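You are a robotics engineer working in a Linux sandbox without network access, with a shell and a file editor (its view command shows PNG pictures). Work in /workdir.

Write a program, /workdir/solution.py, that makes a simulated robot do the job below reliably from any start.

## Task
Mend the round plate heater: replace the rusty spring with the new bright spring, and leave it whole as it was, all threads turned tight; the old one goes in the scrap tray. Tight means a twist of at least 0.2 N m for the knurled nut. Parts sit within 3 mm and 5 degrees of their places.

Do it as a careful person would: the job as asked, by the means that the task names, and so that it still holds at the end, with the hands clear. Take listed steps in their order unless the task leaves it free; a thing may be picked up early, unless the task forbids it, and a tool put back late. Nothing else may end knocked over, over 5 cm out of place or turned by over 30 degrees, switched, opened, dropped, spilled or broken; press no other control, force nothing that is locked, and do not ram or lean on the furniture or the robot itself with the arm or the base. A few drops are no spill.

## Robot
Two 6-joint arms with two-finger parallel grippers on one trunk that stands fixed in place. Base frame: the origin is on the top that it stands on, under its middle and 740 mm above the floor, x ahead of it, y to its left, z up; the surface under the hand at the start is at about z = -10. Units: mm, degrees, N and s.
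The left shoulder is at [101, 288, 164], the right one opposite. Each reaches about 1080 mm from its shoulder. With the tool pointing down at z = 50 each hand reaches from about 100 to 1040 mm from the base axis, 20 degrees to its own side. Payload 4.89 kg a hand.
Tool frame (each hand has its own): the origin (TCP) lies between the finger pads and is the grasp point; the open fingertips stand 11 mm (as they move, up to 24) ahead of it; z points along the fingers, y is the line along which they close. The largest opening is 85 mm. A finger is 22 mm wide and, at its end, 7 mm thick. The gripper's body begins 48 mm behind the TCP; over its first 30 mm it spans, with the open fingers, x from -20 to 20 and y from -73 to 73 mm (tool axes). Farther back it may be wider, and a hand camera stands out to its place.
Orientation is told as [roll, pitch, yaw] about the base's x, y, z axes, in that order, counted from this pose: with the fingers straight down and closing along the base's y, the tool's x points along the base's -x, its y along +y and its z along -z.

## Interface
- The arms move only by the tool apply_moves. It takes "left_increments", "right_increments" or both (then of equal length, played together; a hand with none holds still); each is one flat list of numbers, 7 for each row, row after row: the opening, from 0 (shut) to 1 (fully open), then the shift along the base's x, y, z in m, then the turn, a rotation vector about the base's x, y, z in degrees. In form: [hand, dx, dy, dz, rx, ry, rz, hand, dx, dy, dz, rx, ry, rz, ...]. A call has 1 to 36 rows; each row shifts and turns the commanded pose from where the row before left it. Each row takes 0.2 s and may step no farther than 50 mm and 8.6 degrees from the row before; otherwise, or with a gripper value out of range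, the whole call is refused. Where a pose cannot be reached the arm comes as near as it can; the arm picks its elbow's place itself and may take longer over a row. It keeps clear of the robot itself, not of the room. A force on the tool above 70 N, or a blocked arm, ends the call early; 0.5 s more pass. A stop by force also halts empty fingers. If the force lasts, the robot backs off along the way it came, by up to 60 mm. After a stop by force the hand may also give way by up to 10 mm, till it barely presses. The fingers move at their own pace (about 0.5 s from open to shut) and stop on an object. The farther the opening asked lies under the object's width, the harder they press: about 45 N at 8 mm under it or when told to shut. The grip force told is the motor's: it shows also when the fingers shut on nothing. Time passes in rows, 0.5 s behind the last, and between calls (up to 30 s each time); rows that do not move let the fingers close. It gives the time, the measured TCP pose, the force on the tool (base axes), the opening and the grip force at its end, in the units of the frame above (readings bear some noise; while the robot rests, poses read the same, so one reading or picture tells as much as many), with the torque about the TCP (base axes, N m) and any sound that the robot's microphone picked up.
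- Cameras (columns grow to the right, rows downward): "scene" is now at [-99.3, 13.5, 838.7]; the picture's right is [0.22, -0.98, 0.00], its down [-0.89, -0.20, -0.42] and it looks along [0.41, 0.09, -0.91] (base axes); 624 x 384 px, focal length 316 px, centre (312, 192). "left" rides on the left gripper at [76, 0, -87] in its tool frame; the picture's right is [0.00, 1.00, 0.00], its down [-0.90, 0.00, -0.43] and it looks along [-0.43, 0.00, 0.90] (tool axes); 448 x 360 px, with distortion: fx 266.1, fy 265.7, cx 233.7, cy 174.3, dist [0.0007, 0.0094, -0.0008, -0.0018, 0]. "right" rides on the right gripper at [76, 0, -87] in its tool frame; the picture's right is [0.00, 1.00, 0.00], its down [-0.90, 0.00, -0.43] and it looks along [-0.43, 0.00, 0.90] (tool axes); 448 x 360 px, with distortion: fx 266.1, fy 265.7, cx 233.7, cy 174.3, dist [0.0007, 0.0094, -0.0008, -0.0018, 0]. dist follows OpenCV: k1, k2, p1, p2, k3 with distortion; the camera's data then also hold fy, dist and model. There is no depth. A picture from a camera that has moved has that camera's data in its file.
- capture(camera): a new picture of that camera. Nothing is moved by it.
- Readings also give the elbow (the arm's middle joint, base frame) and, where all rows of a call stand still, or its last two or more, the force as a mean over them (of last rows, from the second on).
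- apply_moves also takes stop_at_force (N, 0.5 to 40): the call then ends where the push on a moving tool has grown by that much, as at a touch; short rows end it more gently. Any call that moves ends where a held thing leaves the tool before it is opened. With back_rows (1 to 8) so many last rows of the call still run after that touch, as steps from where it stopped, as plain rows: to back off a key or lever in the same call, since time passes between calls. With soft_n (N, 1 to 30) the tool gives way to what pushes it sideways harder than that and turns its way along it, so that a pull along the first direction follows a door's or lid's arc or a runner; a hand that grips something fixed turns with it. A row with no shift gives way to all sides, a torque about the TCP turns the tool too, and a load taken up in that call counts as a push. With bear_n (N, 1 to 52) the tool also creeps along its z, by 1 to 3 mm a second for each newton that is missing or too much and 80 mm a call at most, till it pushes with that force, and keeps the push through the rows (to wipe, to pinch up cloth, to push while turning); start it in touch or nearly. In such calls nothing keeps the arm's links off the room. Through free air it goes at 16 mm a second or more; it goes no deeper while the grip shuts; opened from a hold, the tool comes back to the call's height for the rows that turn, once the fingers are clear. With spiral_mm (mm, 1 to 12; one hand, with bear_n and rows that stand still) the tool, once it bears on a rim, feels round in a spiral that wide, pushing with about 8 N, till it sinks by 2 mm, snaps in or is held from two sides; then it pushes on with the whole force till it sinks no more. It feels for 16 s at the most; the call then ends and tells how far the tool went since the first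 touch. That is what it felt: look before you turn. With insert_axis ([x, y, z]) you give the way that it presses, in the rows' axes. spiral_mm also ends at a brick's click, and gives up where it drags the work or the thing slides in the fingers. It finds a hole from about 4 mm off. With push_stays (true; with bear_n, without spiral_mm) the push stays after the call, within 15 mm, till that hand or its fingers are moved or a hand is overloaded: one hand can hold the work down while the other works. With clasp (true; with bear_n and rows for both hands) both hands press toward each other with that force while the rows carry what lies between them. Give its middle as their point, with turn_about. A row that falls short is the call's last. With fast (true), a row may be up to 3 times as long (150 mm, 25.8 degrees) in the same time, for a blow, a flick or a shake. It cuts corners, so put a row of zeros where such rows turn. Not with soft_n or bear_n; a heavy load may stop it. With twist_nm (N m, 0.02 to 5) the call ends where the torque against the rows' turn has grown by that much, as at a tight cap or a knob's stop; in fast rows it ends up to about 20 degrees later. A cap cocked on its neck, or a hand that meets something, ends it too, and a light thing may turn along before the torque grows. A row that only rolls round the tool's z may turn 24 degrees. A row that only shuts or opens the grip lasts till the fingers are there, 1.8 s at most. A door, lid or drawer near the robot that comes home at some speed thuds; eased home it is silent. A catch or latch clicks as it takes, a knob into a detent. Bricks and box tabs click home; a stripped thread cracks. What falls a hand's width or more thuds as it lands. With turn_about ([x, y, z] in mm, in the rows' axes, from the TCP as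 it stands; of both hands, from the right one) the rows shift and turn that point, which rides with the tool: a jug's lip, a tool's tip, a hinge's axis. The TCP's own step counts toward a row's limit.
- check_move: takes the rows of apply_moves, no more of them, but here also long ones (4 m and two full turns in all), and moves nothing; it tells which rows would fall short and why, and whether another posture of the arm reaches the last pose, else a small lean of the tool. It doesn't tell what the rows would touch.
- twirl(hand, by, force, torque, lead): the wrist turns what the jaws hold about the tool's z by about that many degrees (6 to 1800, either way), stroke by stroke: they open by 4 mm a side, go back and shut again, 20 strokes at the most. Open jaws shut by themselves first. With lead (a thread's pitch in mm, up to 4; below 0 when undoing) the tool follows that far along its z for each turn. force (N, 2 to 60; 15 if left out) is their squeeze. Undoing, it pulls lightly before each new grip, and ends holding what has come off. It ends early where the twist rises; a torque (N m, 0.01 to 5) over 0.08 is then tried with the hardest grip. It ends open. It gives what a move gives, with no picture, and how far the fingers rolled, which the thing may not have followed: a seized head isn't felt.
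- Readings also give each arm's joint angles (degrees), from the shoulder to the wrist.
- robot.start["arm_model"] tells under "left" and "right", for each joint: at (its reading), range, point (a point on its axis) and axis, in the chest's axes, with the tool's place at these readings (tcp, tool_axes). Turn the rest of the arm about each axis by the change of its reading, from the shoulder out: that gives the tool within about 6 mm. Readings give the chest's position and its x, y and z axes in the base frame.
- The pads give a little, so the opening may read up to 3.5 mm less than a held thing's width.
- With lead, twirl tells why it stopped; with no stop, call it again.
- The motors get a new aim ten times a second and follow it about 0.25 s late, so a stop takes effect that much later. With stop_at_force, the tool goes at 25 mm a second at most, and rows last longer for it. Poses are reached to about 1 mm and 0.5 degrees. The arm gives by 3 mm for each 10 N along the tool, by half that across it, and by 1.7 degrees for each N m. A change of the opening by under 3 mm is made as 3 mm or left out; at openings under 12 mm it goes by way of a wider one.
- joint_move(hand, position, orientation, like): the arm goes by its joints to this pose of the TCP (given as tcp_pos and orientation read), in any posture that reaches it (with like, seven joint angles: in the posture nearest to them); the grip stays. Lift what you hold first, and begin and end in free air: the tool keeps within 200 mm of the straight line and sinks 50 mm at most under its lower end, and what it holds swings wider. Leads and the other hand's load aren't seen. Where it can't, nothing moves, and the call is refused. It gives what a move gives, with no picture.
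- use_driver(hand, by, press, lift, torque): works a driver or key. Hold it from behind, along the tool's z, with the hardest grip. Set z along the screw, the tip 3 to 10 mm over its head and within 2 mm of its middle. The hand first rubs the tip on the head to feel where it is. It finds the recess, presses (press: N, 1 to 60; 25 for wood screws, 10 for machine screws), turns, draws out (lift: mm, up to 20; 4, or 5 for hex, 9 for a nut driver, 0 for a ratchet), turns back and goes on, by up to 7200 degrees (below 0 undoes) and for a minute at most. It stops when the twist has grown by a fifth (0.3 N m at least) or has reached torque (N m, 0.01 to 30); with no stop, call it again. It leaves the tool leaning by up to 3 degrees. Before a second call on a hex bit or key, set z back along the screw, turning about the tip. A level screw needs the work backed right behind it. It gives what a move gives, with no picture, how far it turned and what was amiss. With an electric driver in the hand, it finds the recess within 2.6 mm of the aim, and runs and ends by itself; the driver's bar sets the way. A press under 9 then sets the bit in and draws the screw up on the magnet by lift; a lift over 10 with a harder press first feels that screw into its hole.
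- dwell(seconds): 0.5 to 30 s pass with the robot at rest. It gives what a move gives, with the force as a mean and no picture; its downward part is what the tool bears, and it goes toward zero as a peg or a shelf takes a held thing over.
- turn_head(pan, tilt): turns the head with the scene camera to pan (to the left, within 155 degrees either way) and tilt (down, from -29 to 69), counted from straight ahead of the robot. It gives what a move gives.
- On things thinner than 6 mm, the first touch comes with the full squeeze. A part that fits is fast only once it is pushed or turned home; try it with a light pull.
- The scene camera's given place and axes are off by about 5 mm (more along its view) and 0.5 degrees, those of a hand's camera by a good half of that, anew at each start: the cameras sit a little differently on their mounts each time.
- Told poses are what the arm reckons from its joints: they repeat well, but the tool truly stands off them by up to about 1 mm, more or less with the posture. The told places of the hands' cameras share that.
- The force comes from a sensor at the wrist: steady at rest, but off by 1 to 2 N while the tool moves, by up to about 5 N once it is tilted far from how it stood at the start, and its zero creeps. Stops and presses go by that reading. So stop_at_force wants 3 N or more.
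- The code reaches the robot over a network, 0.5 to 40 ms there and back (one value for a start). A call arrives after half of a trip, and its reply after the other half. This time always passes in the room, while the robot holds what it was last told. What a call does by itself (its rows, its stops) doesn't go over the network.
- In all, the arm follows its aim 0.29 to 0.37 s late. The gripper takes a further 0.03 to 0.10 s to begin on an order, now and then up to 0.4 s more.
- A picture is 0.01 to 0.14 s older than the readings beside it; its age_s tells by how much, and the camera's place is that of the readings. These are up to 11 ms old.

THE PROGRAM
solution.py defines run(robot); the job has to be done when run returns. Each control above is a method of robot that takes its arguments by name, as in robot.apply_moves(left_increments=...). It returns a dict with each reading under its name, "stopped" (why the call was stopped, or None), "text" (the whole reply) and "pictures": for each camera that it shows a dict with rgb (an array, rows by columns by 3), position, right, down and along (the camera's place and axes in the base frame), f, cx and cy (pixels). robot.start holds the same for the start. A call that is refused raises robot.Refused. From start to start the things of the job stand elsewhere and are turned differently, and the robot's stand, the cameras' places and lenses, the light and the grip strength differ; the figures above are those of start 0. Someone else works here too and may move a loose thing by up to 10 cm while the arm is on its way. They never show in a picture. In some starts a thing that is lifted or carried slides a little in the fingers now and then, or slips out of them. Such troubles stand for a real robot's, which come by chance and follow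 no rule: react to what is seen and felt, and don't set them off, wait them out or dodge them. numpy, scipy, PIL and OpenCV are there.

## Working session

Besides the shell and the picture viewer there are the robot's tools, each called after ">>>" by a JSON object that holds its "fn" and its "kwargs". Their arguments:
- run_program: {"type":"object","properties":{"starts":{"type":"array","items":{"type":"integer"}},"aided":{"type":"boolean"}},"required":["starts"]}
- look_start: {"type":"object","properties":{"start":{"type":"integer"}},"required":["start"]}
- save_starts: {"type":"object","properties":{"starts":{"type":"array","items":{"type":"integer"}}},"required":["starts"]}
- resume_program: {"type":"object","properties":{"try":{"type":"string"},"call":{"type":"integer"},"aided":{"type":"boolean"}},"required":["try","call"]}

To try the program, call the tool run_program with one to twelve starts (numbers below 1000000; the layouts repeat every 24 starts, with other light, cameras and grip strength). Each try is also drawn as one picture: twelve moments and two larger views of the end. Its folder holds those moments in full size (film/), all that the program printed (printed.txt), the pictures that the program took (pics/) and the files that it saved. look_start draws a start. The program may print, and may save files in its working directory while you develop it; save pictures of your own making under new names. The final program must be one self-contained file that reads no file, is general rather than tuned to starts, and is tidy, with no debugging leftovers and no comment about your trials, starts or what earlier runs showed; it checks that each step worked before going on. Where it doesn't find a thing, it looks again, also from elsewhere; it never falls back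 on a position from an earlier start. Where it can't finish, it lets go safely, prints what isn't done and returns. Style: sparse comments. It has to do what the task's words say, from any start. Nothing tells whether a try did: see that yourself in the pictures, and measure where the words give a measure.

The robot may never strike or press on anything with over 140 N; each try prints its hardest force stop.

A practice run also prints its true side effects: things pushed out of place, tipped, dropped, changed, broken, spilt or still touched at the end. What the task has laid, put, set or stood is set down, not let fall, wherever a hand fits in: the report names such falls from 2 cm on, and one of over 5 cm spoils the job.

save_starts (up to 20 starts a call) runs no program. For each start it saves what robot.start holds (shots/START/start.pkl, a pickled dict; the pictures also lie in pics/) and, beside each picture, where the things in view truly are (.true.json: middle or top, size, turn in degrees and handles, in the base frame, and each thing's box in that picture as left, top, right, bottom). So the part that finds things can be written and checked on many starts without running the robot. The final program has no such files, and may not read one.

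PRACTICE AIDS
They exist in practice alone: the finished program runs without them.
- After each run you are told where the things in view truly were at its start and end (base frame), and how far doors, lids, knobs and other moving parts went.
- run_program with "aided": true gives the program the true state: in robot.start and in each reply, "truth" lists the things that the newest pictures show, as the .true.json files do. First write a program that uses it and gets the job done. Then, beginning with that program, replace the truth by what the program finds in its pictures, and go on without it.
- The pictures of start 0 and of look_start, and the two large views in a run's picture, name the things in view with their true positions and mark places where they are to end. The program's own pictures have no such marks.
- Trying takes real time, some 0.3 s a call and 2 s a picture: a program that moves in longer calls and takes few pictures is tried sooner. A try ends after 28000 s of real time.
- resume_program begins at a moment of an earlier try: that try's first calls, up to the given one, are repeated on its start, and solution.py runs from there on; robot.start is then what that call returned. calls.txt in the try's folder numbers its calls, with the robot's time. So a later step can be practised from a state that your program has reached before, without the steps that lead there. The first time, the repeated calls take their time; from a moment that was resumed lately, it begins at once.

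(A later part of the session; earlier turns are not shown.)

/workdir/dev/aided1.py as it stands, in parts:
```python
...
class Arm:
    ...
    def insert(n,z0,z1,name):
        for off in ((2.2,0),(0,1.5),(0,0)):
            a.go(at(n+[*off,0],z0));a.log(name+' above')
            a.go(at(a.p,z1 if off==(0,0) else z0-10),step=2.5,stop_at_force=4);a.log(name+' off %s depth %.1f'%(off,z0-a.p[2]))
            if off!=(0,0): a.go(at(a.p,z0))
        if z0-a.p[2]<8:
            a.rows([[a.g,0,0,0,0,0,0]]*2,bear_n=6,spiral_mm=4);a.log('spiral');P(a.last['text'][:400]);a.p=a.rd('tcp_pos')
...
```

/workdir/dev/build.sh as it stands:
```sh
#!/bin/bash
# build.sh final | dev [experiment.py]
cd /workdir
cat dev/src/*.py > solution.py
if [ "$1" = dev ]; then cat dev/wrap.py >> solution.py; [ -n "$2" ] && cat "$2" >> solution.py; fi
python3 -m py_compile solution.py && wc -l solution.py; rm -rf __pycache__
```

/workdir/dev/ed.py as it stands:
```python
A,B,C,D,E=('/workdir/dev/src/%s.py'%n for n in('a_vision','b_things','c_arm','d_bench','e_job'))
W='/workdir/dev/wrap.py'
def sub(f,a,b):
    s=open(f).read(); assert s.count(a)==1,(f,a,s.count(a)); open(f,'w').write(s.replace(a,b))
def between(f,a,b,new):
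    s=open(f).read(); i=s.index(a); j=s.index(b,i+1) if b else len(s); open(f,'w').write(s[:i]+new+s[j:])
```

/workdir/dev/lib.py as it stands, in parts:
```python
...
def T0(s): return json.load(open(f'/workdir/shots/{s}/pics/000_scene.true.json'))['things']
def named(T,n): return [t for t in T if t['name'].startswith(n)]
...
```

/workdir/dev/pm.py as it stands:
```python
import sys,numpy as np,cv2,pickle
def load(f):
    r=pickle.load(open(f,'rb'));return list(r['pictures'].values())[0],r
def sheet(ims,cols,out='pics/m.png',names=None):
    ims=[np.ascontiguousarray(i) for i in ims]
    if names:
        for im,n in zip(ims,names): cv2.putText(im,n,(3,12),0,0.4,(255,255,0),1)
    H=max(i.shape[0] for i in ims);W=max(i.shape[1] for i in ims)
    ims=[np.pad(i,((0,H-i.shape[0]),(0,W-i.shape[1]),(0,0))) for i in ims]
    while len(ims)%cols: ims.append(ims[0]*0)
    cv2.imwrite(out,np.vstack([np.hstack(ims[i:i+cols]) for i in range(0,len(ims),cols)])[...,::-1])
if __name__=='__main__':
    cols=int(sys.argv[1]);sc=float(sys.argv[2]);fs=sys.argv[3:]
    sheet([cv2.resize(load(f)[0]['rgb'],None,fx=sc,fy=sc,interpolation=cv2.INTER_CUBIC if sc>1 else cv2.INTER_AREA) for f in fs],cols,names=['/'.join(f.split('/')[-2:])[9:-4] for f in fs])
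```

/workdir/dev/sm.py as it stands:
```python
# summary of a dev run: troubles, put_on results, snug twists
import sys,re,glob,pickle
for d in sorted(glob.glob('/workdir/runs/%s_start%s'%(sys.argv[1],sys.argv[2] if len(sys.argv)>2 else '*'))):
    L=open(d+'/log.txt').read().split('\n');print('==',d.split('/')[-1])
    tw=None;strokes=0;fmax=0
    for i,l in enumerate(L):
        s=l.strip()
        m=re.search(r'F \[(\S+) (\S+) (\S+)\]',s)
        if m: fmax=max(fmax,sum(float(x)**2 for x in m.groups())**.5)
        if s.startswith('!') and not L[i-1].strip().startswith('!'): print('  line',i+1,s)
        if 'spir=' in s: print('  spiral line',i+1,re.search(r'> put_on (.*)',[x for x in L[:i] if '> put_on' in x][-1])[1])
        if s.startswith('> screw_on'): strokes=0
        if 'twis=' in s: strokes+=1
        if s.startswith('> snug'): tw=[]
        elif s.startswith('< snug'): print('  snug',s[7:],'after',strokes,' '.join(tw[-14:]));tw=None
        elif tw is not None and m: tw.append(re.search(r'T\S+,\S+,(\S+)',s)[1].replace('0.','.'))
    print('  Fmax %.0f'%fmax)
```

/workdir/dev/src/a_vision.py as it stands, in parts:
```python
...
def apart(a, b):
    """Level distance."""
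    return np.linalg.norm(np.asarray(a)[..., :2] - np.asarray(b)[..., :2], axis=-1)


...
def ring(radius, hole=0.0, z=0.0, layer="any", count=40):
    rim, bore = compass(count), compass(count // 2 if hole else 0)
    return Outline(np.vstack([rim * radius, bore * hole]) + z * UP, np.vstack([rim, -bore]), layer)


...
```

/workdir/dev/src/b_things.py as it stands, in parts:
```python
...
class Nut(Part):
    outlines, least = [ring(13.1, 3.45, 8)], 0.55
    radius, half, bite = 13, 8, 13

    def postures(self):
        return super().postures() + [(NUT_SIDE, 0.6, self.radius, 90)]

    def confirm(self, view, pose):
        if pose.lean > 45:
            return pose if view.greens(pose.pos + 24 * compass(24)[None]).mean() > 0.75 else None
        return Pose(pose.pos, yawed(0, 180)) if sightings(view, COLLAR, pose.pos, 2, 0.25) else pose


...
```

```bash
cd /workdir/dev && python3 - <<'E'
from ed import *
sub(B,"[ring(13.1, 3.45, 8)], 0.55","[ring(13.1, 3.45, 8)], 0.68")
E
cd /workdir && python3 - <<'E'
import sys; sys.path.insert(0,'dev')
from lib import *
for s in sorted(map(int,os.listdir('shots')),key=lambda s:(s%24,s)):
    try: T=T0(s)
    except Exception as e: print(s,'x'); continue
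    g=lambda n:[np.round(t.get('centre',t.get('top'))).astype(int).tolist()+[t.get('tilt')] for t in named(T,n) if t.get('centre',t.get('top'))[2]<45]
    print(s%24,s,g('round'),g('scrap'),g('bright'))
E
dev/build.sh dev
```

```text
0 0 [[357, 126, 39, 0]] [[171, -29, 3, None]] [[195, 55, 15, 0], [376, 80, 43, 0], [381, 170, 43, 0]]
0 24 [[357, 126, 40, 0]] [[171, -29, 4, None]] [[195, 55, 16, 0]]
0 2016 [[357, 126, 41, 0]] [[171, -29, 6, None]] [[195, 55, 18, 0]]
1 1 [[332, 71, 42, 0]] [[270, -117, 7, None], [270, -117, 15, 0]] [[117, 67, 10, 0]]
1 2017 [[332, 71, 43, 0]] [[270, -117, 7, None]] [[117, 67, 10, 0]]
1 480001 [[332, 71, 41, 0]] [[270, -117, 5, None], [270, -117, 14, 0]] [[117, 67, 8, 0]]
2 2 [[387, 27, 39, 0]] [[248, -150, 4, None], [248, -150, 12, 0]] [[166, 36, 7, 0], [434, 43, 44, 0]]
2 2018 [] [[260, -101, 11, None], [260, -101, 20, 0]] [[178, 84, 14, 0]]
3 3 [[381, 79, 43, 0]] [[279, -65, 8, None], [279, -65, 16, 0]] [[259, 85, 20, 0]]
3 2019 [] [[279, -65, 9, None]] [[259, 85, 21, 0]]
4 4 [[318, -34, 41, 0]] [[122, -108, 5, None]] [[149, 49, 17, 0]]
4 2020 [] [[180, -148, 12, None]] [[207, 9, 24, 0]]
4 480004 [[318, -34, 39, 0]] [[122, -108, 4, None]] [[149, 49, 16, 0]]
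5 5 [[265, 12, 40, 0]] [[190, -153, 4, None], [190, -153, 13, 0]] [[176, 168, 16, 0]]
5 2021 [[265, 12, 42, 0]] [[190, -153, 6, None]] [[176, 168, 18, 0]]
6 6 [] [[138, -157, 12, None]] [[98, -14, 24, 0]]
6 2022 [[257, 46, 42, 0]] [[138, -157, 7, None]] [[98, -14, 19, 0]]
6 480006 [[257, 46, 41, 0]] [[138, -157, 5, None]] [[98, -14, 17, 0]]
7 7 [] [[251, -128, 13, None], [251, -128, 21, 0]] [[258, 128, 25, 0]]
7 2023 [[328, 77, 42, 0]] [[201, -126, 7, None], [201, -126, 15, 0]] [[208, 130, 19, 0]]
8 8 [] [[179, -131, 11, None]] [[244, -13, 23, 0]]
8 2024 [[293, 84, 41, 0]] [[179, -131, 6, None]] [[244, -13, 18, 0]]
9 9 [] [[189, -107, 10, None]] [[81, 222, 13, 0]]
9 2025 [[319, 58, 40, 0]] [[189, -107, 4, None]] [[81, 222, 7, 0]]
9 480009 [] [[189, -107, 11, None], [189, -107, 20, 0]] [[81, 222, 14, 0]]
10 10 [] [[162, -122, 13, None]] [[170, 154, 25, 0]]
10 2026 [] [[162, -122, 13, None]] [[170, 154, 25, 0]]
11 11 [[348, 88, 40, 0]] [[111, 95, 0, None]] [[143, 177, 0, 90]]
11 35 [[348, 88, 42, 0]] [[111, 95, 2, None]] [[143, 177, 3, 90]]
11 2027 [] [[111, 95, 6, None]] [[143, 177, 6, 90]]
11 480011 [[348, 88, 40, 0]] [[111, 95, 0, None]] [[143, 177, 0, 90], [337, 39, 44, 0], [392, 111, 44, 0]]
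12 12 [[395, 5, 43, 0]] [[220, -186, 8, None]] [[152, -22, 4, 90]]
13 13 [[301, 41, 41, 0]] [[132, -59, 5, None]] [[117, 87, 17, 0]]
13 2029 [] [[132, -59, 9, None]] [[117, 87, 21, 0]]
13 480013 [[301, 41, 43, 0]] [[132, -59, 7, None]] [[117, 87, 19, 0]]
14 14 [[363, 90, 41, 0]] [[190, -118, 5, None]] [[128, 133, 8, 0]]
14 2030 [[363, 90, 42, 0]] [[190, -118, 6, None]] [[128, 133, 9, 0]]
14 480014 [] [[133, -160, 13, None]] [[71, 91, 16, 0]]
15 39 [[353, 52, 40, 0]] [[268, -135, 4, None], [268, -135, 12, 0]] [[200, 191, 16, 0]]
15 480015 [[353, 52, 43, 0]] [[268, -135, 7, None]] [[200, 191, 19, 0]]
15 720015 [[353, 52, 44, 0]] [[268, -135, 8, None], [268, -135, 17, 0]] [[200, 191, 20, 0]]
16 16 [[325, 79, 39, 0]] [[164, -46, 3, None]] [[180, 109, 15, 0]]
16 1000 [[325, 79, 39, 0]] [[164, -46, 3, None]] [[180, 109, 15, 0]]
16 2032 [] [[164, -46, 9, None]] [[180, 109, 21, 0]]
17 17 [] [[130, -178, 11, None]] [[132, -21, 23, 0]]
17 1001 [[332, 83, 40, 0]] [[169, -120, 4, None], [169, -120, 13, 0]] [[172, 38, 16, 0]]
17 2033 [] [[169, -120, 9, None]] [[172, 38, 21, 0]]
17 480017 [[332, 83, 43, 0]] [[169, -120, 7, None]] [[172, 38, 19, 0]]
18 18 [] [[112, -25, 11, None]] [[234, 56, 24, 0]]
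18 2034 [] [[112, -25, 7, None]] [[234, 56, 21, 0]]
18 480018 [] [[112, -25, 9, None]] [[234, 56, 23, 0]]
19 19 [] [] [[-56, -179, 15, 0]]
19 43 [[297, 103, 42, 0]] [[248, -100, 7, None], [248, -100, 15, 0]] [[156, 183, 10, 0]]
19 67 [[297, 103, 44, 0]] [[247, -100, 9, None]] [[156, 183, 12, 0]]
19 2035 [[297, 103, 39, 0]] [[248, -100, 3, None], [248, -100, 12, 0]] [[156, 183, 6, 0]]
19 480019 [[297, 103, 42, 0]] [[247, -100, 7, None], [247, -100, 15, 0]] [[156, 183, 10, 0]]
19 720019 [[297, 103, 39, 0]] [[247, -100, 4, None], [247, -100, 12, 0]] [[156, 183, 7, 0]]
20 20 [[380, 77, 40, 0]] [[256, -117, 4, None], [256, -117, 13, 0]] [[181, 27, 0, 90], [418, 109, 44, 0]]
20 2036 [[281, 88, 41, 0]] [[157, -105, 5, None]] [[81, 38, 1, 90]]
20 480020 [] [[157, -105, 10, None]] [[81, 38, 6, 90]]
21 21 [] [[181, 61, 9, None]] [[258, 193, 21, 0]]
21 2037 [] [[181, 61, 11, None]] [[258, 193, 24, 0]]
22 22 [] [[144, 157, 12, None]] [[123, -15, 24, 0]]
22 2038 [[345, 60, 40, 0]] [[144, 157, 4, None]] [[123, -15, 16, 0]]
22 480022 [] [[144, 157, 11, None]] [[123, -15, 23, 0]]
23 23 [[364, 42, 42, 0]] [[165, -85, 6, None]] [[202, 67, 18, 0]]
23 2039 [[364, 42, 41, 0]] [[165, -85, 5, None]] [[202, 67, 17, 0]]
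1114 solution.py
```

>>> {"fn": "run_program", "kwargs": {"starts": [107,108,116,114,117,118,119,115,112,103,105,19], "aided": true}}

```text
start 107: the program ran to its end; ended at 868 s after 472 calls; force stops 0; side effects: none; picture: runs/023_start107/film.png
truly, at the start (base frame, mm): round plate heater middle [348.0, 88.0, 44.0], turned -128.0 degrees; bright spring middle [143.0, 177.0, 5.0], turned -104.0 degrees; bright spring middle [337.0, 39.0, 49.0], turned -128.0 degrees; spring bracket middle [333.0, 99.0, 84.0], turned -128.0 degrees; knurled nut middle [303.0, 123.0, 79.0], turned -128.0 degrees; knurled nut middle [337.0, 39.0, 79.0], turned -128.0 degrees; knurled nut middle [392.0, 111.0, 79.0], turned -128.0 degrees; scrap tray top [111.0, 95.0, 5.0], turned -106.0 degrees; leaflet middle [602.0, 26.0, 128.0], turned -102.0 degrees; green project board middle [318.0, 70.0, 7.0], turned -103.0 degrees
truly, at the end (base frame, mm): round plate heater middle [346.0, 88.0, 44.0], turned -128.0 degrees; bright spring middle [335.0, 40.0, 49.0], turned -128.0 degrees; bright spring middle [390.0, 111.0, 49.0], turned -128.0 degrees; spring bracket middle [331.0, 101.0, 84.0], turned -128.0 degrees; knurled nut middle [301.0, 124.0, 79.0], turned 34.0 degrees; knurled nut middle [335.0, 40.0, 79.0], turned 20.0 degrees; knurled nut middle [391.0, 111.0, 79.0], turned 33.0 degrees; rusty spring middle [106.0, 96.0, 20.0], turned -127.0 degrees; scrap tray top [110.0, 95.0, 5.0], turned -106.0 degrees
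real 1767 s, 472 calls, 56 pictures, 0 refusals

start 108: the program ran to its end; ended at 822 s after 438 calls; force stops 0; side effects: none; picture: runs/023_start108/film.png
truly, at the start (base frame, mm): round plate heater middle [395.0, 5.0, 39.0], turned -45.0 degrees; bright spring middle [152.0, -22.0, -1.0], turned 80.0 degrees; spring bracket middle [382.0, -8.0, 78.0], turned -45.0 degrees; knurled nut middle [355.0, -36.0, 73.0], turned -45.0 degrees; knurled nut middle [442.0, -12.0, 73.0], turned -45.0 degrees; knurled nut middle [378.0, 51.0, 73.0], turned -45.0 degrees; scrap tray top [220.0, -186.0, 3.0], turned -98.0 degrees; leaflet middle [636.0, -43.0, 123.0], turned -97.0 degrees; scrap tray middle [220.0, -186.0, 12.0], turned -98.0 degrees
truly, at the end (base frame, mm): round plate heater middle [394.0, 5.0, 39.0], turned -45.0 degrees; bright spring middle [441.0, -12.0, 43.0], turned -45.0 degrees; bright spring middle [376.0, 51.0, 43.0], turned -45.0 degrees; spring bracket middle [381.0, -9.0, 78.0], turned -45.0 degrees; knurled nut middle [354.0, -36.0, 73.0], turned 124.0 degrees; knurled nut middle [441.0, -12.0, 73.0], turned 111.0 degrees; knurled nut middle [377.0, 51.0, 73.0], turned 131.0 degrees; rusty spring middle [220.0, -186.0, 19.0], turned -45.0 degrees; scrap tray top [220.0, -186.0, 3.0], turned -98.0 degrees
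real 1699 s, 438 calls, 51 pictures, 6 refusals

start 116: the program ran to its end; ended at 849 s after 471 calls; force stops 0; side effects: none; picture: runs/023_start116/film.png
truly, at the start (base frame, mm): round plate heater middle [281.0, 88.0, 45.0], turned -114.0 degrees; bright spring middle [81.0, 38.0, 5.0], turned 85.0 degrees; spring bracket middle [264.0, 96.0, 84.0], turned -114.0 degrees; knurled nut middle [229.0, 112.0, 79.0], turned -114.0 degrees; knurled nut middle [282.0, 39.0, 79.0], turned -114.0 degrees; knurled nut middle [318.0, 121.0, 79.0], turned -114.0 degrees; scrap tray top [157.0, -105.0, 9.0], turned -96.0 degrees; leaflet middle [561.0, 33.0, 128.0], turned -97.0 degrees; green project board middle [277.0, 72.0, 7.0], turned -96.0 degrees
truly, at the end (base frame, mm): round plate heater middle [281.0, 89.0, 45.0], turned -114.0 degrees; bright spring middle [282.0, 40.0, 49.0], turned -114.0 degrees; bright spring middle [319.0, 122.0, 49.0], turned -114.0 degrees; spring bracket middle [265.0, 96.0, 84.0], turned -114.0 degrees; knurled nut middle [229.0, 112.0, 79.0], turned 43.0 degrees; knurled nut middle [282.0, 40.0, 79.0], turned 59.0 degrees; knurled nut middle [319.0, 122.0, 79.0], turned 73.0 degrees; rusty spring middle [157.0, -106.0, 25.0], turned -114.0 degrees; scrap tray top [157.0, -105.0, 9.0], turned -96.0 degrees
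real 1698 s, 471 calls, 57 pictures, 10 refusals

start 114: the program ran to its end; ended at 791 s after 439 calls; force stops 0; side effects: none; picture: runs/023_start114/film.png
truly, at the start (base frame, mm): round plate heater middle [352.0, 2.0, 43.0], turned -80.0 degrees; bright spring middle [234.0, 56.0, 20.0], turned -1.0 degrees; bright spring middle [380.0, -39.0, 48.0], turned -80.0 degrees; bright spring middle [364.0, 50.0, 48.0], turned -80.0 degrees; spring bracket middle [334.0, -2.0, 83.0], turned -80.0 degrees; knurled nut middle [295.0, -9.0, 78.0], turned -80.0 degrees; knurled nut middle [380.0, -39.0, 78.0], turned -80.0 degrees; knurled nut middle [364.0, 50.0, 78.0], turned -80.0 degrees; scrap tray top [112.0, -25.0, 6.0], turned 67.0 degrees; leaflet middle [583.0, -63.0, 127.0], turned -103.0 degrees; green project board middle [307.0, 11.0, 6.0], turned -103.0 degrees
truly, at the end (base frame, mm): round plate heater middle [351.0, 2.0, 43.0], turned -80.0 degrees; bright spring middle [380.0, -39.0, 48.0], turned -80.0 degrees; bright spring middle [364.0, 49.0, 48.0], turned -80.0 degrees; spring bracket middle [334.0, -2.0, 83.0], turned -80.0 degrees; knurled nut middle [295.0, -8.0, 78.0], turned 75.0 degrees; knurled nut middle [380.0, -39.0, 78.0], turned 55.0 degrees; knurled nut middle [364.0, 50.0, 78.0], turned 84.0 degrees; rusty spring middle [105.0, -25.0, 21.0], turned -83.0 degrees; scrap tray top [111.0, -25.0, 6.0], turned 68.0 degrees
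real 1681 s, 439 calls, 49 pictures, 0 refusals

start 117: the program ran to its end; ended at 737 s after 412 calls; force stops 0; side effects: none; picture: runs/023_start117/film.png
truly, at the start (base frame, mm): round plate heater middle [404.0, 19.0, 42.0], turned -123.0 degrees; bright spring middle [243.0, 94.0, 19.0], turned 171.0 degrees; bright spring middle [396.0, -30.0, 46.0], turned -123.0 degrees; bright spring middle [446.0, 45.0, 46.0], turned -123.0 degrees; spring bracket middle [388.0, 29.0, 81.0], turned -123.0 degrees; knurled nut middle [356.0, 51.0, 76.0], turned -123.0 degrees; knurled nut middle [396.0, -30.0, 76.0], turned -123.0 degrees; knurled nut middle [446.0, 45.0, 76.0], turned -123.0 degrees; scrap tray top [166.0, -38.0, 6.0], turned 115.0 degrees; leaflet middle [620.0, -113.0, 126.0], turned -98.0 degrees; green project board middle [346.0, -31.0, 5.0], turned -99.0 degrees
truly, at the end (base frame, mm): round plate heater middle [403.0, 20.0, 42.0], turned -123.0 degrees; bright spring middle [396.0, -29.0, 46.0], turned -123.0 degrees; bright spring middle [445.0, 46.0, 46.0], turned -123.0 degrees; spring bracket middle [389.0, 30.0, 81.0], turned -123.0 degrees; knurled nut middle [356.0, 51.0, 76.0], turned 34.0 degrees; knurled nut middle [396.0, -29.0, 76.0], turned 37.0 degrees; knurled nut middle [445.0, 46.0, 76.0], turned 56.0 degrees; rusty spring middle [160.0, -37.0, 21.0], turned -122.0 degrees; scrap tray top [165.0, -38.0, 6.0], turned 115.0 degrees
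real 1518 s, 412 calls, 49 pictures, 0 refusals

start 118: the program ran to its end; ended at 764 s after 424 calls; force stops 0; side effects: none; picture: runs/023_start118/film.png
truly, at the start (base frame, mm): round plate heater middle [345.0, 60.0, 43.0], turned -80.0 degrees; bright spring middle [123.0, -15.0, 19.0], turned 113.0 degrees; spring bracket middle [327.0, 56.0, 82.0], turned -80.0 degrees; knurled nut middle [289.0, 50.0, 77.0], turned -80.0 degrees; knurled nut middle [373.0, 19.0, 77.0], turned -80.0 degrees; knurled nut middle [358.0, 108.0, 77.0], turned -80.0 degrees; scrap tray top [144.0, 157.0, 7.0], turned -118.0 degrees; leaflet middle [560.0, -57.0, 126.0], turned -100.0 degrees
truly, at the end (base frame, mm): round plate heater middle [344.0, 61.0, 43.0], turned -81.0 degrees; bright spring middle [371.0, 20.0, 47.0], turned -81.0 degrees; bright spring middle [357.0, 108.0, 47.0], turned -81.0 degrees; spring bracket middle [326.0, 58.0, 82.0], turned -81.0 degrees; knurled nut middle [287.0, 51.0, 77.0], turned 63.0 degrees; knurled nut middle [372.0, 20.0, 77.0], turned 123.0 degrees; knurled nut middle [357.0, 108.0, 77.0], turned 98.0 degrees; rusty spring middle [145.0, 158.0, 23.0], turned -80.0 degrees; scrap tray top [144.0, 157.0, 7.0], turned -118.0 degrees
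real 1572 s, 424 calls, 51 pictures, 0 refusals

start 119: the simulator could not run this start; take another

start 115: the program ran to its end; ended at 766 s after 418 calls; force stops 0; side effects: none; picture: runs/023_start115/film.png
truly, at the start (base frame, mm): round plate heater middle [297.0, 103.0, 45.0], turned -102.0 degrees; bright spring middle [156.0, 183.0, 13.0], turned -153.0 degrees; spring bracket middle [279.0, 107.0, 85.0], turned -102.0 degrees; knurled nut middle [241.0, 115.0, 80.0], turned -102.0 degrees; knurled nut middle [308.0, 55.0, 80.0], turned -102.0 degrees; knurled nut middle [326.0, 143.0, 80.0], turned -102.0 degrees; scrap tray top [247.0, -100.0, 10.0], turned -88.0 degrees; leaflet middle [620.0, 116.0, 129.0], turned -88.0 degrees; scrap tray middle [247.0, -100.0, 18.0], turned -88.0 degrees; green project board middle [340.0, 94.0, 8.0], turned -88.0 degrees
truly, at the end (base frame, mm): round plate heater middle [296.0, 104.0, 45.0], turned -101.0 degrees; bright spring middle [307.0, 56.0, 50.0], turned -101.0 degrees; bright spring middle [325.0, 144.0, 50.0], turned -101.0 degrees; spring bracket middle [279.0, 108.0, 85.0], turned -102.0 degrees; knurled nut middle [240.0, 116.0, 80.0], turned 100.0 degrees; knurled nut middle [307.0, 56.0, 80.0], turned 90.0 degrees; knurled nut middle [325.0, 144.0, 80.0], turned 102.0 degrees; rusty spring middle [247.0, -99.0, 26.0], turned -102.0 degrees; scrap tray top [248.0, -100.0, 10.0], turned -88.0 degrees; box of coloured card middle [12.0, -725.0, 36.0], turned -178.0 degrees
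real 1572 s, 418 calls, 51 pictures, 0 refusals

start 112: the program ran to its end; ended at 750 s after 412 calls; force stops 0; side effects: none; picture: runs/023_start112/film.png
truly, at the start (base frame, mm): round plate heater middle [325.0, 79.0, 40.0], turned -102.0 degrees; bright spring middle [180.0, 109.0, 16.0], turned -135.0 degrees; spring bracket middle [308.0, 83.0, 79.0], turned -102.0 degrees; knurled nut middle [270.0, 91.0, 74.0], turned -102.0 degrees; knurled nut middle [337.0, 31.0, 74.0], turned -102.0 degrees; knurled nut middle [355.0, 119.0, 74.0], turned -102.0 degrees; scrap tray top [164.0, -46.0, 4.0], turned -47.0 degrees; leaflet middle [620.0, -3.0, 124.0], turned -98.0 degrees; green project board middle [312.0, 37.0, 3.0], turned -102.0 degrees
truly, at the end (base frame, mm): round plate heater middle [325.0, 80.0, 40.0], turned -102.0 degrees; bright spring middle [337.0, 32.0, 44.0], turned -102.0 degrees; bright spring middle [355.0, 120.0, 44.0], turned -102.0 degrees; spring bracket middle [308.0, 84.0, 79.0], turned -101.0 degrees; knurled nut middle [269.0, 92.0, 74.0], turned 102.0 degrees; knurled nut middle [337.0, 32.0, 74.0], turned 84.0 degrees; knurled nut middle [355.0, 120.0, 74.0], turned 55.0 degrees; rusty spring middle [164.0, -46.0, 20.0], turned -102.0 degrees; scrap tray top [164.0, -46.0, 4.0], turned -47.0 degrees
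real 1570 s, 412 calls, 49 pictures, 0 refusals

start 103: the program ran to its end; ended at 740 s after 418 calls; force stops 0; side effects: none; picture: runs/023_start103/film.png
truly, at the start (base frame, mm): round plate heater middle [328.0, 77.0, 41.0], turned -88.0 degrees; bright spring middle [208.0, 130.0, 18.0], turned 72.0 degrees; spring bracket middle [310.0, 77.0, 81.0], turned -88.0 degrees; knurled nut middle [271.0, 76.0, 76.0], turned -88.0 degrees; knurled nut middle [351.0, 33.0, 76.0], turned -88.0 degrees; knurled nut middle [348.0, 123.0, 76.0], turned -88.0 degrees; scrap tray top [201.0, -126.0, 6.0], turned -93.0 degrees; leaflet middle [596.0, 39.0, 125.0], turned -92.0 degrees
truly, at the end (base frame, mm): round plate heater middle [328.0, 79.0, 41.0], turned -88.0 degrees; bright spring middle [350.0, 34.0, 46.0], turned -88.0 degrees; bright spring middle [347.0, 124.0, 46.0], turned -88.0 degrees; spring bracket middle [309.0, 78.0, 81.0], turned -88.0 degrees; knurled nut middle [271.0, 76.0, 76.0], turned 84.0 degrees; knurled nut middle [350.0, 34.0, 76.0], turned 91.0 degrees; knurled nut middle [347.0, 124.0, 76.0], turned 115.0 degrees; rusty spring middle [201.0, -125.0, 22.0], turned -72.0 degrees; scrap tray top [202.0, -126.0, 6.0], turned -93.0 degrees
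real 1589 s, 418 calls, 49 pictures, 0 refusals

start 105: the program ran to its end; ended at 820 s after 493 calls; force stops 0; side effects: none; picture: runs/023_start105/film.png
truly, at the start (base frame, mm): round plate heater middle [319.0, 58.0, 42.0], turned -139.0 degrees; bright spring middle [81.0, 222.0, 10.0], turned -4.0 degrees; spring bracket middle [307.0, 72.0, 82.0], turned -139.0 degrees; knurled nut middle [282.0, 101.0, 77.0], turned -139.0 degrees; knurled nut middle [299.0, 12.0, 77.0], turned -139.0 degrees; knurled nut middle [367.0, 72.0, 77.0], turned -139.0 degrees; scrap tray top [189.0, -107.0, 7.0], turned -104.0 degrees; leaflet middle [604.0, -16.0, 126.0], turned -104.0 degrees; green project board middle [333.0, 53.0, 5.0], turned -104.0 degrees; scrap tray middle [189.0, -107.0, 15.0], turned -104.0 degrees
truly, at the end (base frame, mm): round plate heater middle [319.0, 59.0, 42.0], turned -139.0 degrees; bright spring middle [298.0, 14.0, 47.0], turned -139.0 degrees; bright spring middle [368.0, 72.0, 47.0], turned -148.0 degrees; spring bracket middle [307.0, 72.0, 82.0], turned -140.0 degrees; knurled nut middle [282.0, 102.0, 77.0], turned 35.0 degrees; knurled nut middle [298.0, 14.0, 77.0], turned 15.0 degrees; knurled nut middle [367.0, 72.0, 77.0], turned 34.0 degrees; rusty spring middle [189.0, -107.0, 23.0], turned -125.0 degrees; scrap tray top [189.0, -107.0, 7.0], turned -104.0 degrees
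real 1687 s, 493 calls, 54 pictures, 54 refusals

start 19: the program ran to its end; ended at 444 s after 6329 calls; force stops 0; side effects: none; picture: runs/023_start19/film.png
truly, at the start (base frame, mm): round plate heater middle [-197.0, -99.0, 48.0], turned 78.0 degrees; bright spring middle [-56.0, -179.0, 15.0], turned 27.0 degrees; spring bracket middle [-179.0, -103.0, 87.0], turned 78.0 degrees; knurled nut middle [-141.0, -111.0, 82.0], turned 78.0 degrees; knurled nut middle [-208.0, -51.0, 82.0], turned 78.0 degrees; knurled nut middle [-226.0, -139.0, 82.0], turned 78.0 degrees
truly, at the end (base frame, mm): round plate heater middle [-197.0, -99.0, 48.0], turned 78.0 degrees; bright spring middle [-56.0, -179.0, 15.0], turned 27.0 degrees; bright spring middle [-226.0, -139.0, 52.0], turned 78.0 degrees; spring bracket middle [-179.0, -103.0, 87.0], turned 78.0 degrees; knurled nut middle [-141.0, -111.0, 82.0], turned 78.0 degrees; knurled nut middle [-208.0, -51.0, 82.0], turned 78.0 degrees; knurled nut middle [-226.0, -139.0, 82.0], turned 78.0 degrees; rusty spring middle [-141.0, -111.0, 52.0], turned 78.0 degrees; scrap tray top [-148.0, 104.0, 12.0], turned 92.0 degrees; green project board middle [-240.0, -90.0, 10.0], turned 92.0 degrees
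truly, parts that move: hole punch lever turns from 0 (shut) to 16 (open) degrees: -0 at the start, -0 to -0 on the way, -0 at the end; stapler arm turns from 0 (shut) to 9 (open) degrees: -0 at the start, -0 to -0 on the way, -0 at the end
Stopped because the heater was not found. Not done: find the heater; find the scrap tray and the new spring; take off nut 1; take off nut 2; take off nut 3; take off the bracket; pick out the rusty spring; put the rusty spring in the scrap tray; put on the new spring; put back the bracket; screw nut 1 tight; screw nut 2 tight; screw nut 3 tight.
real 3608 s, 6329 calls, 59 pictures, 6128 refusals
```

```bash
cd /workdir && python3 dev/sm.py 023 2>&1 | cut -c1-330 | head -70
```

```text
== 023_start103
  spiral line 370 bracket
  snug True after 7 -.13 -.15 .01 .22 .45 .50
  snug True after 7 -.12 .10 .30 .41 .43
  snug True after 7 .13 .16 .10 .04 .01 -.05 -.08 -.10 .10 .29 .41 .40 .40 .48
  Fmax 4
== 023_start105
  spiral line 356 new spring
  spiral line 402 bracket
  snug True after 7 .21 .44 .40 .58
  snug True after 7 -.10 .11 .07 .03 -.03 .16 .33 .55
  snug True after 7 .03 .16 .33 .51
  Fmax 4
== 023_start107
  spiral line 424 bracket
  snug True after 7 -.04 .18 .04 .01 -.02 -.12 .07 .26 .36 .43
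  snug True after 7 -.10 .11 .07 .02 -.03 -.09 .11 .34 .35 .36 .42
  snug True after 7 -.06 .12 .05 .00 -.11 -.01 .15 .33 .36 .33 .44
  Fmax 5
== 023_start108
  spiral line 396 bracket
  snug True after 7 -.06 .04 .25 .46 .47
  snug True after 7 .07 .12 .06 .04 -.01 -.07 -.09 .02 .24 .41 .31 .47
  snug True after 7 -.11 .44 .48
  Fmax 6
== 023_start112
  spiral line 416 knurled nut
  snug True after 7 -.12 -.16 -.04 .17 .44 .47
  snug True after 7 -.04 -.16 .02 .20 .47 .61
  snug True after 7 -.07 -.04 -.15 .05 .26 .50 .57
  Fmax 5
== 023_start114
  snug True after 7 .00 .03 .21 .40 .46
  snug True after 7 .02 .11 .06 .02 -.09 .06 .24 .36 .38 .38 .36 .40 .48
  snug True after 7 .21 .15 .11 .06 .06 .00 -.10 .12 .29 .32 .32 .27 .40 .44
  Fmax 6
== 023_start115
  line 353 ! lift Trouble('the bracket is not in the fingers')
  snug True after 7 -.06 -.09 .19 .44 .34 .48
  snug True after 7 -.03 .39 .40 .45
  snug True after 7 -.20 .05 .31 .42
  Fmax 7
== 023_start116
  line 68 ! lift Trouble('the new spring is not in the fingers')
  snug True after 7 .03 .40 .32 .52
  snug True after 7 -.13 .40 .39 .50
  snug True after 7 -.01 .29 .29 .33 .41
  Fmax 7
== 023_start117
  snug True after 7 .02 .03 -.08 .08 .24 .48 .53
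  snug True after 7 -.01 .26 .29 .34 .38 .42
  spiral line 579 knurled nut
  snug True after 7 .16 .30 .36 .36 .42
  Fmax 3
== 023_start118
  snug True after 7 -.01 .10 .06 .02 -.06 .01 .19 .37 .31 .39 .46
  line 485 ! lift Trouble('the knurled nut is not in the fingers')
  snug True after 7 .01 -.08 .07 .22 .43 .49
  snug True after 7 .16 .38 .41
  Fmax 5
== 023_start19
  line 20 ! find Trouble('the heater was not found')
  line 46 ! find Trouble('the heater was not found')
  line 70 ! find Trouble('the heater was not found')
  line 107 ! find Trouble('the heater was not found')
  line 126 ! find Trouble('the heater was not found')
  Fmax 1
```

View /workdir/runs/023_start19/film.png

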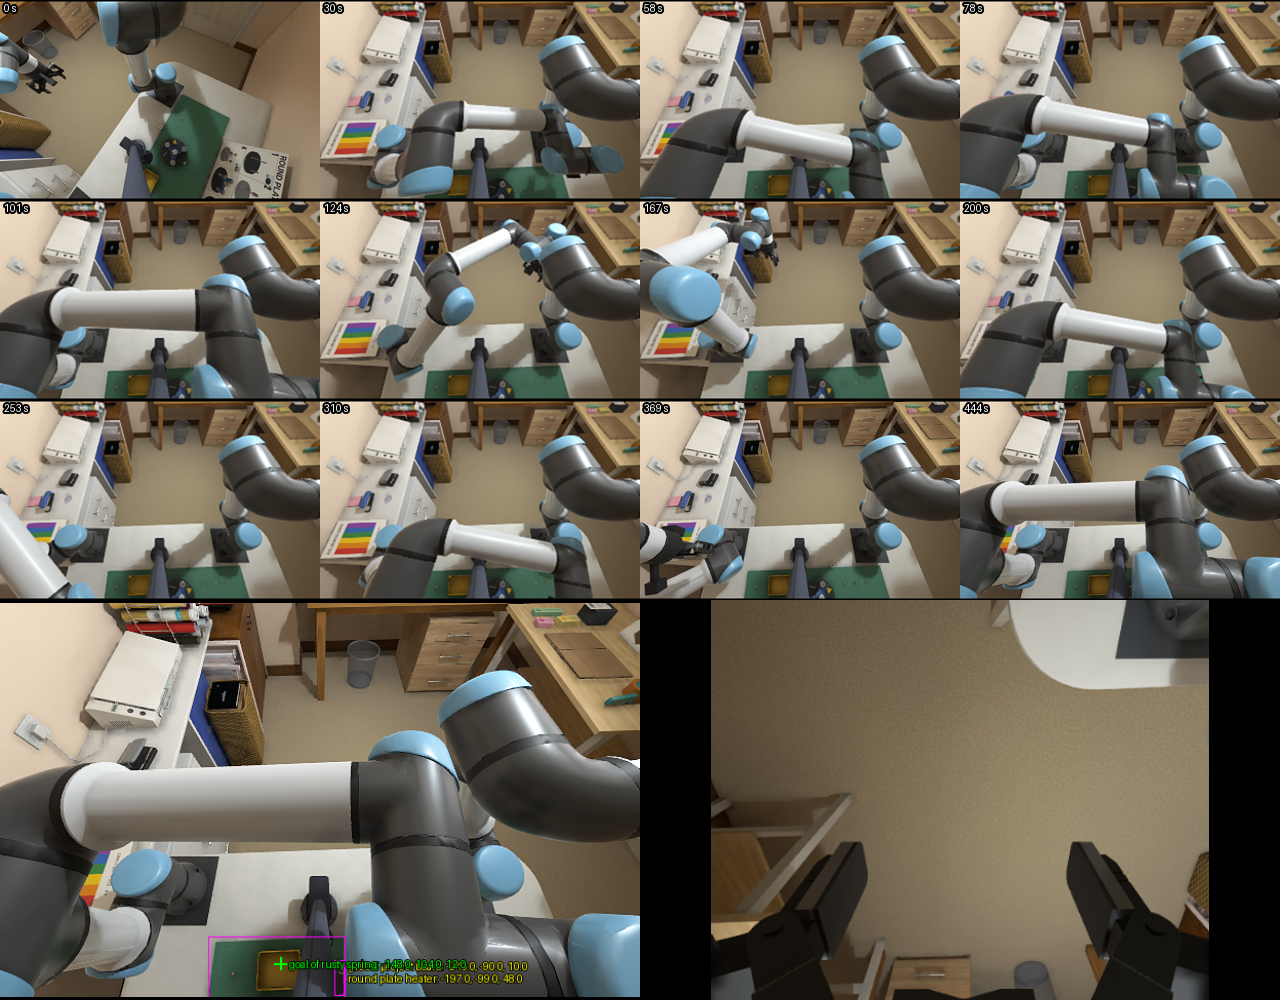

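>>> {"fn": "save_starts", "kwargs": {"starts": [91,139,163,187,211,235,259,283,3000,3001,3002,3003,3004,3005,3006,3007,3008,3009,3010,3011]}}

```text
shots/91: start.pkl, pics/000_scene.true.json, pics/000_right.true.json, pics/000_left.true.json
shots/139: start.pkl, pics/000_scene.true.json, pics/000_right.true.json, pics/000_left.true.json
shots/163: start.pkl, pics/000_scene.true.json, pics/000_right.true.json, pics/000_left.true.json
shots/187: start.pkl, pics/000_scene.true.json, pics/000_right.true.json, pics/000_left.true.json
shots/211: start.pkl, pics/000_scene.true.json, pics/000_right.true.json, pics/000_left.true.json
shots/235: start.pkl, pics/000_scene.true.json, pics/000_right.true.json, pics/000_left.true.json
shots/259: start.pkl, pics/000_scene.true.json, pics/000_right.true.json, pics/000_left.true.json
shots/283: start.pkl, pics/000_scene.true.json, pics/000_right.true.json, pics/000_left.true.json
shots/3000: start.pkl, pics/000_scene.true.json, pics/000_right.true.json, pics/000_left.true.json
shots/3001: start.pkl, pics/000_scene.true.json, pics/000_right.true.json, pics/000_left.true.json
shots/3002: start.pkl, pics/000_scene.true.json, pics/000_right.true.json, pics/000_left.true.json
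shots/3003: start.pkl, pics/000_scene.true.json, pics/000_right.true.json, pics/000_left.true.json
shots/3004: start.pkl, pics/000_scene.true.json, pics/000_right.true.json, pics/000_left.true.json
start 3005: the simulator could not run this start; take another
shots/3006: start.pkl, pics/000_scene.true.json, pics/000_right.true.json, pics/000_left.true.json
shots/3007: start.pkl, pics/000_scene.true.json, pics/000_right.true.json, pics/000_left.true.json
shots/3008: start.pkl, pics/000_scene.true.json, pics/000_right.true.json, pics/000_left.true.json
shots/3009: start.pkl, pics/000_scene.true.json, pics/000_right.true.json, pics/000_left.true.json
shots/3010: start.pkl, pics/000_scene.true.json, pics/000_right.true.json, pics/000_left.true.json
shots/3011: start.pkl, pics/000_scene.true.json, pics/000_right.true.json, pics/000_left.true.json
```

>>> {"fn": "save_starts", "kwargs": {"starts": [3012,3013,3014,3015,3016,3017,3018,3019,3020,3021,3022,3023,3026,3028,3030,3031,3036,3038,3039,3041]}}

```text
start 3012: the simulator could not run this start; take another
shots/3013: start.pkl, pics/000_scene.true.json, pics/000_right.true.json, pics/000_left.true.json
shots/3014: start.pkl, pics/000_scene.true.json, pics/000_right.true.json, pics/000_left.true.json
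shots/3015: start.pkl, pics/000_scene.true.json, pics/000_right.true.json, pics/000_left.true.json
shots/3016: start.pkl, pics/000_scene.true.json, pics/000_right.true.json, pics/000_left.true.json
shots/3017: start.pkl, pics/000_scene.true.json, pics/000_right.true.json, pics/000_left.true.json
shots/3018: start.pkl, pics/000_scene.true.json, pics/000_right.true.json, pics/000_left.true.json
shots/3019: start.pkl, pics/000_scene.true.json, pics/000_right.true.json, pics/000_left.true.json
shots/3020: start.pkl, pics/000_scene.true.json, pics/000_right.true.json, pics/000_left.true.json
shots/3021: start.pkl, pics/000_scene.true.json, pics/000_right.true.json, pics/000_left.true.json
shots/3022: start.pkl, pics/000_scene.true.json, pics/000_right.true.json, pics/000_left.true.json
shots/3023: start.pkl, pics/000_scene.true.json, pics/000_right.true.json, pics/000_left.true.json
shots/3026: start.pkl, pics/000_scene.true.json, pics/000_right.true.json, pics/000_left.true.json
shots/3028: start.pkl, pics/000_scene.true.json, pics/000_right.true.json, pics/000_left.true.json
shots/3030: start.pkl, pics/000_scene.true.json, pics/000_right.true.json, pics/000_left.true.json
shots/3031: start.pkl, pics/000_scene.true.json, pics/000_right.true.json, pics/000_left.true.json
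shots/3036: start.pkl, pics/000_scene.true.json, pics/000_right.true.json, pics/000_left.true.json
shots/3038: start.pkl, pics/000_scene.true.json, pics/000_right.true.json, pics/000_left.true.json
shots/3039: start.pkl, pics/000_scene.true.json, pics/000_right.true.json, pics/000_left.true.json
shots/3041: start.pkl, pics/000_scene.true.json, pics/000_right.true.json, pics/000_left.true.json
```

```bash
cd /workdir && cat > dev/stands.py <<'E'
from lib import *
import collections
D=collections.defaultdict(list)
for s in sorted(map(int,os.listdir('shots'))):
    try: T=T0(s)
    except Exception as e: continue
    g=lambda n:[tuple(np.round(t.get('centre',t.get('top'))[:2]).astype(int).tolist()) for t in named(T,n) if n=='round' or t.get('centre',t.get('top'))[2]<35][:1]
    h=g('round')[0]
    key=next((k for k in D if k[0]==s%24 and apart(k[1],h)<4),(s%24,h,str(g('scrap')),str(g('bright'))))
    D[key].append(s)
for k in sorted(D): print(*k,len(D[k]),D[k][:3])
E
python3 dev/stands.py; head -20 runs/023_start19/log.txt | cut -c1-200; cut -d' ' -f2- runs/023_start19/refused.txt | sed -E 's/[0-9.-]+/N/g' | cut -c1-200 | sort | uniq -c | sort -rn | head -5; python3 -c "
import pickle;s=pickle.load(open('shots/19/start.pkl','rb'));print(s['text'][:900]); print(s['arm_model']['right']['range'])"
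```

```text
0 (357, 126) [(171, -29)] [(195, 55)] 4 [0, 24, 2016]
1 (332, 71) [(270, -117)] [(117, 67)] 4 [1, 2017, 3001]
2 (387, 27) [(248, -150)] [(166, 36)] 2 [2, 3002]
2 (399, 76) [(260, -101)] [(178, 84)] 2 [2018, 3026]
3 (381, 79) [(279, -65)] [(259, 85)] 3 [3, 2019, 3003]
4 (318, -34) [(122, -108)] [(149, 49)] 4 [4, 3004, 3028]
4 (376, -74) [(180, -148)] [(207, 9)] 1 [2020]
5 (265, 12) [(190, -153)] [(176, 168)] 2 [5, 2021]
6 (257, 46) [(138, -157)] [(98, -14)] 5 [6, 2022, 3006]
7 (328, 77) [(201, -126)] [(208, 130)] 2 [2023, 3031]
7 (378, 75) [(251, -128)] [(258, 128)] 2 [7, 3007]
8 (293, 84) [(179, -131)] [(244, -13)] 3 [8, 2024, 3008]
9 (319, 58) [(189, -107)] [(81, 222)] 4 [9, 2025, 3009]
10 (289, 42) [(162, -122)] [(170, 154)] 3 [10, 2026, 3010]
11 (348, 88) [(111, 95)] [(143, 177)] 5 [11, 35, 2027]
12 (395, 5) [(220, -186)] [(152, -22)] 2 [12, 3036]
13 (301, 41) [(132, -59)] [(117, 87)] 4 [13, 2029, 3013]
14 (306, 48) [(133, -160)] [(71, 91)] 1 [480014]
14 (363, 90) [(190, -118)] [(128, 133)] 4 [14, 2030, 3014]
15 (353, 52) [(268, -135)] [(200, 191)] 5 [39, 3015, 3039]
16 (325, 79) [(164, -46)] [(180, 109)] 4 [16, 1000, 2032]
17 (292, 25) [(130, -178)] [(132, -21)] 2 [17, 3017]
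17 (332, 83) [(169, -120)] [(172, 38)] 4 [1001, 2033, 3041]
18 (352, 2) [(112, -25)] [(234, 56)] 4 [18, 2034, 3018]
19 (-197, -99) [] [(-56, -179)] 1 [19]
19 (297, 103) [(248, -100)] [(156, 183)] 14 [43, 67, 91]
20 (281, 88) [(157, -105)] [(81, 38)] 3 [2036, 3020, 480020]
20 (380, 77) [(256, -117)] [(181, 27)] 1 [20]
21 (376, 175) [(139, 117)] [(216, 250)] 1 [3021]
21 (418, 118) [(181, 61)] [(258, 193)] 2 [21, 2037]
22 (345, 60) [(144, 157)] [(123, -15)] 4 [22, 2038, 3022]
23 (364, 42) [(165, -85)] [(202, 67)] 3 [23, 2039, 3023]
> survey
 m#1 t1 (463.1 -632.5 390.0|-0.1) -> (463.7 -632.5 389.5|-0.1) F [-0.1 0.0 -0.9] T0.00,-0.02,-0.01 w85.3 
 m#2 t3 (400.2 -479.8 390.0|0.0) -> (400.2 -480.0 389.7|-0.1) F [0.3 -0.2 -0.2] T0.03,0.04,0.01 w85.3 
 m#3 t16 (230.2 -729.8 390.0|0.0) stop=10 -> (229.9 -729.9 389.9|-0.1) F [0.6 0.3 -0.2] T-0.03,0.10,0.01 w85.3 
 m#4 t17 (471.8 -47.0 390.0|-0.1) -> (471.9 -46.9 390.1|-0.1) F [0.3 0.3 0.6] T-0.03,0.05,0.00 w85.3 
 m#5 t20 (400.2 480.2 390.0|0.0) -> (400.3 479.9 390.1|-0.1) F [0.6 -0.1 0.1] T0.02,0.09,0.01 w85.3 
 > scan_room
  . fit [v1]  [(-245.6 -79.1 0.0|2.5),0.57]
  . fit [v2]  [(-251.9 -90.4 0.0|2.2),0.32]
 < scan_room  
 > find heater
  m#10 t30 (-56.9 -360.4 150.0|-177.8) 85 -> (-57.5 -359.7 150.2|-177.7) F [-0.1 1.0 0.0] T-0.15,-0.01,0.00 w85.3 
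  m#169 t38 (-181.6 -355.9 220.0|-57.8) 85 -> (-181.3 -355.7 219.9|-57.6) F [0.4 -0.4 0.1] T0.05,0.05,0.00 w85.3 
  m#270 t42 (-110.2 -203.9 220.0|-17.8) 85 -> (-110.3 -203.5 219.9|-17.6) F [0.6 0.5 0.1] T-0.07,0.07,0.00 w85.3 
  m#273 t47 (-155.8 -246.8 220.0|-177.8) 85 -> (-155.4 -246.3 219.9|-177.8) F [0.8 0.5 0.3] T-0.06,0.13,0.01 w85.3 
  m#448 t53 (-198.4 -367.5 220.0|-157.8) 85 -> (-198.4 -366.1 219.9|-157.9) F [0.5 0.0 0.4] T0.00,0.08,0.01 w85.3 
  m#515 t56 (-195.8 -248.3 220.0|-177.8) 85 -> (-195.1 -247.9 219.8|-177.8) F [0.1 -0.5 -0.2] T0.07,0.00,0.00 w85.3 
  m#588 t61 (112.2 -117.4 220.0|162.2) 85 -> (112.9 -116.6 219.7|162.3) F [0.6 0.0 0.3] T-0.01,0.08,0.01 w85.3 
  m#775 t68 (-136.6 -204.2 220.0|102.2) 85 -> (-136.2 -203.8 219.7|102.3) F [0.6 0.3 0.2] T-0.03,0.10,0.02 w85.3 
 ! find Trouble('the heater was not found')
    255 left hand would fall short: row N, N, N, N, N, N (row N: the arm would meet the robot's body; short by N mm and N degrees; no clear posture reaches the last pose from here; it does with the tool turne
    232 left hand would fall short: row N, N, N, N, N (row N: the arm would meet the robot's body; short by N mm and N degrees; no clear posture reaches the last pose from here; it does with the tool turned b
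    215 left hand would fall short: row N, N, N, N, N, N, N, N (row N: the arm would meet the robot's body; short by N mm and N degrees; another posture of the arm reaches the last pose)
    197 left hand would fall short: row N, N, N, N, N, N, N (row N: the arm would meet the robot's body; short by N mm and N degrees; no clear posture reaches the last pose from here; it does with the tool tu
    175 left hand would fall short: row N, N, N, N, N, N, N (row N: the arm would meet the robot's body; short by N mm and N degrees; another posture of the arm reaches the last pose)
time_s: 0.0
left_tcp_pos: [471.8, -47.0, 254.5]
left_orientation: [0.0, 0.0, -0.1]
left_wrist_force: [-0.2, 0.2, 0.0]
left_ft_torque: [-0.02, -0.03, 0.0]
left_gripper_width: 85.3
left_gripper_force: 0.0
left_joint angles: [36.1, 16.8, 0.0, 84.1, 100.9, 90.0, 36.1]
left_elbow: [155.0, 342.1, 571.1]
right_tcp_pos: [463.1, -632.5, 294.2]
right_orientation: [-0.1, 0.1, -0.1]
right_wrist_force: [-0.1, -0.2, 0.1]
right_ft_torque: [0.03, -0.02, 0.0]
right_gripper_width: 85.3
right_gripper_force: 0.1
right_joint angles: [-44.8, -7.1, 0.0, 104.4, 97.2, 90.1, -44.7]
right_elbow: [27.1, -378.0, 586.1]
chest position: [0.2, 0.2, 164.0]
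chest axes: [[1.0, -0.0002, 0.0], [0.0002, 1.0, 0.0], [0.0, 0.0, 1.0]]
head pan, tilt: [-57.8, 68.8]
[[-170.0, 170.0], [-95.0, 112.0], [0.0, 0.0], [2.0, 164.0], [-66.0, 273.0], [-170.0, 170.0], [-175.0, 175.0]]
```

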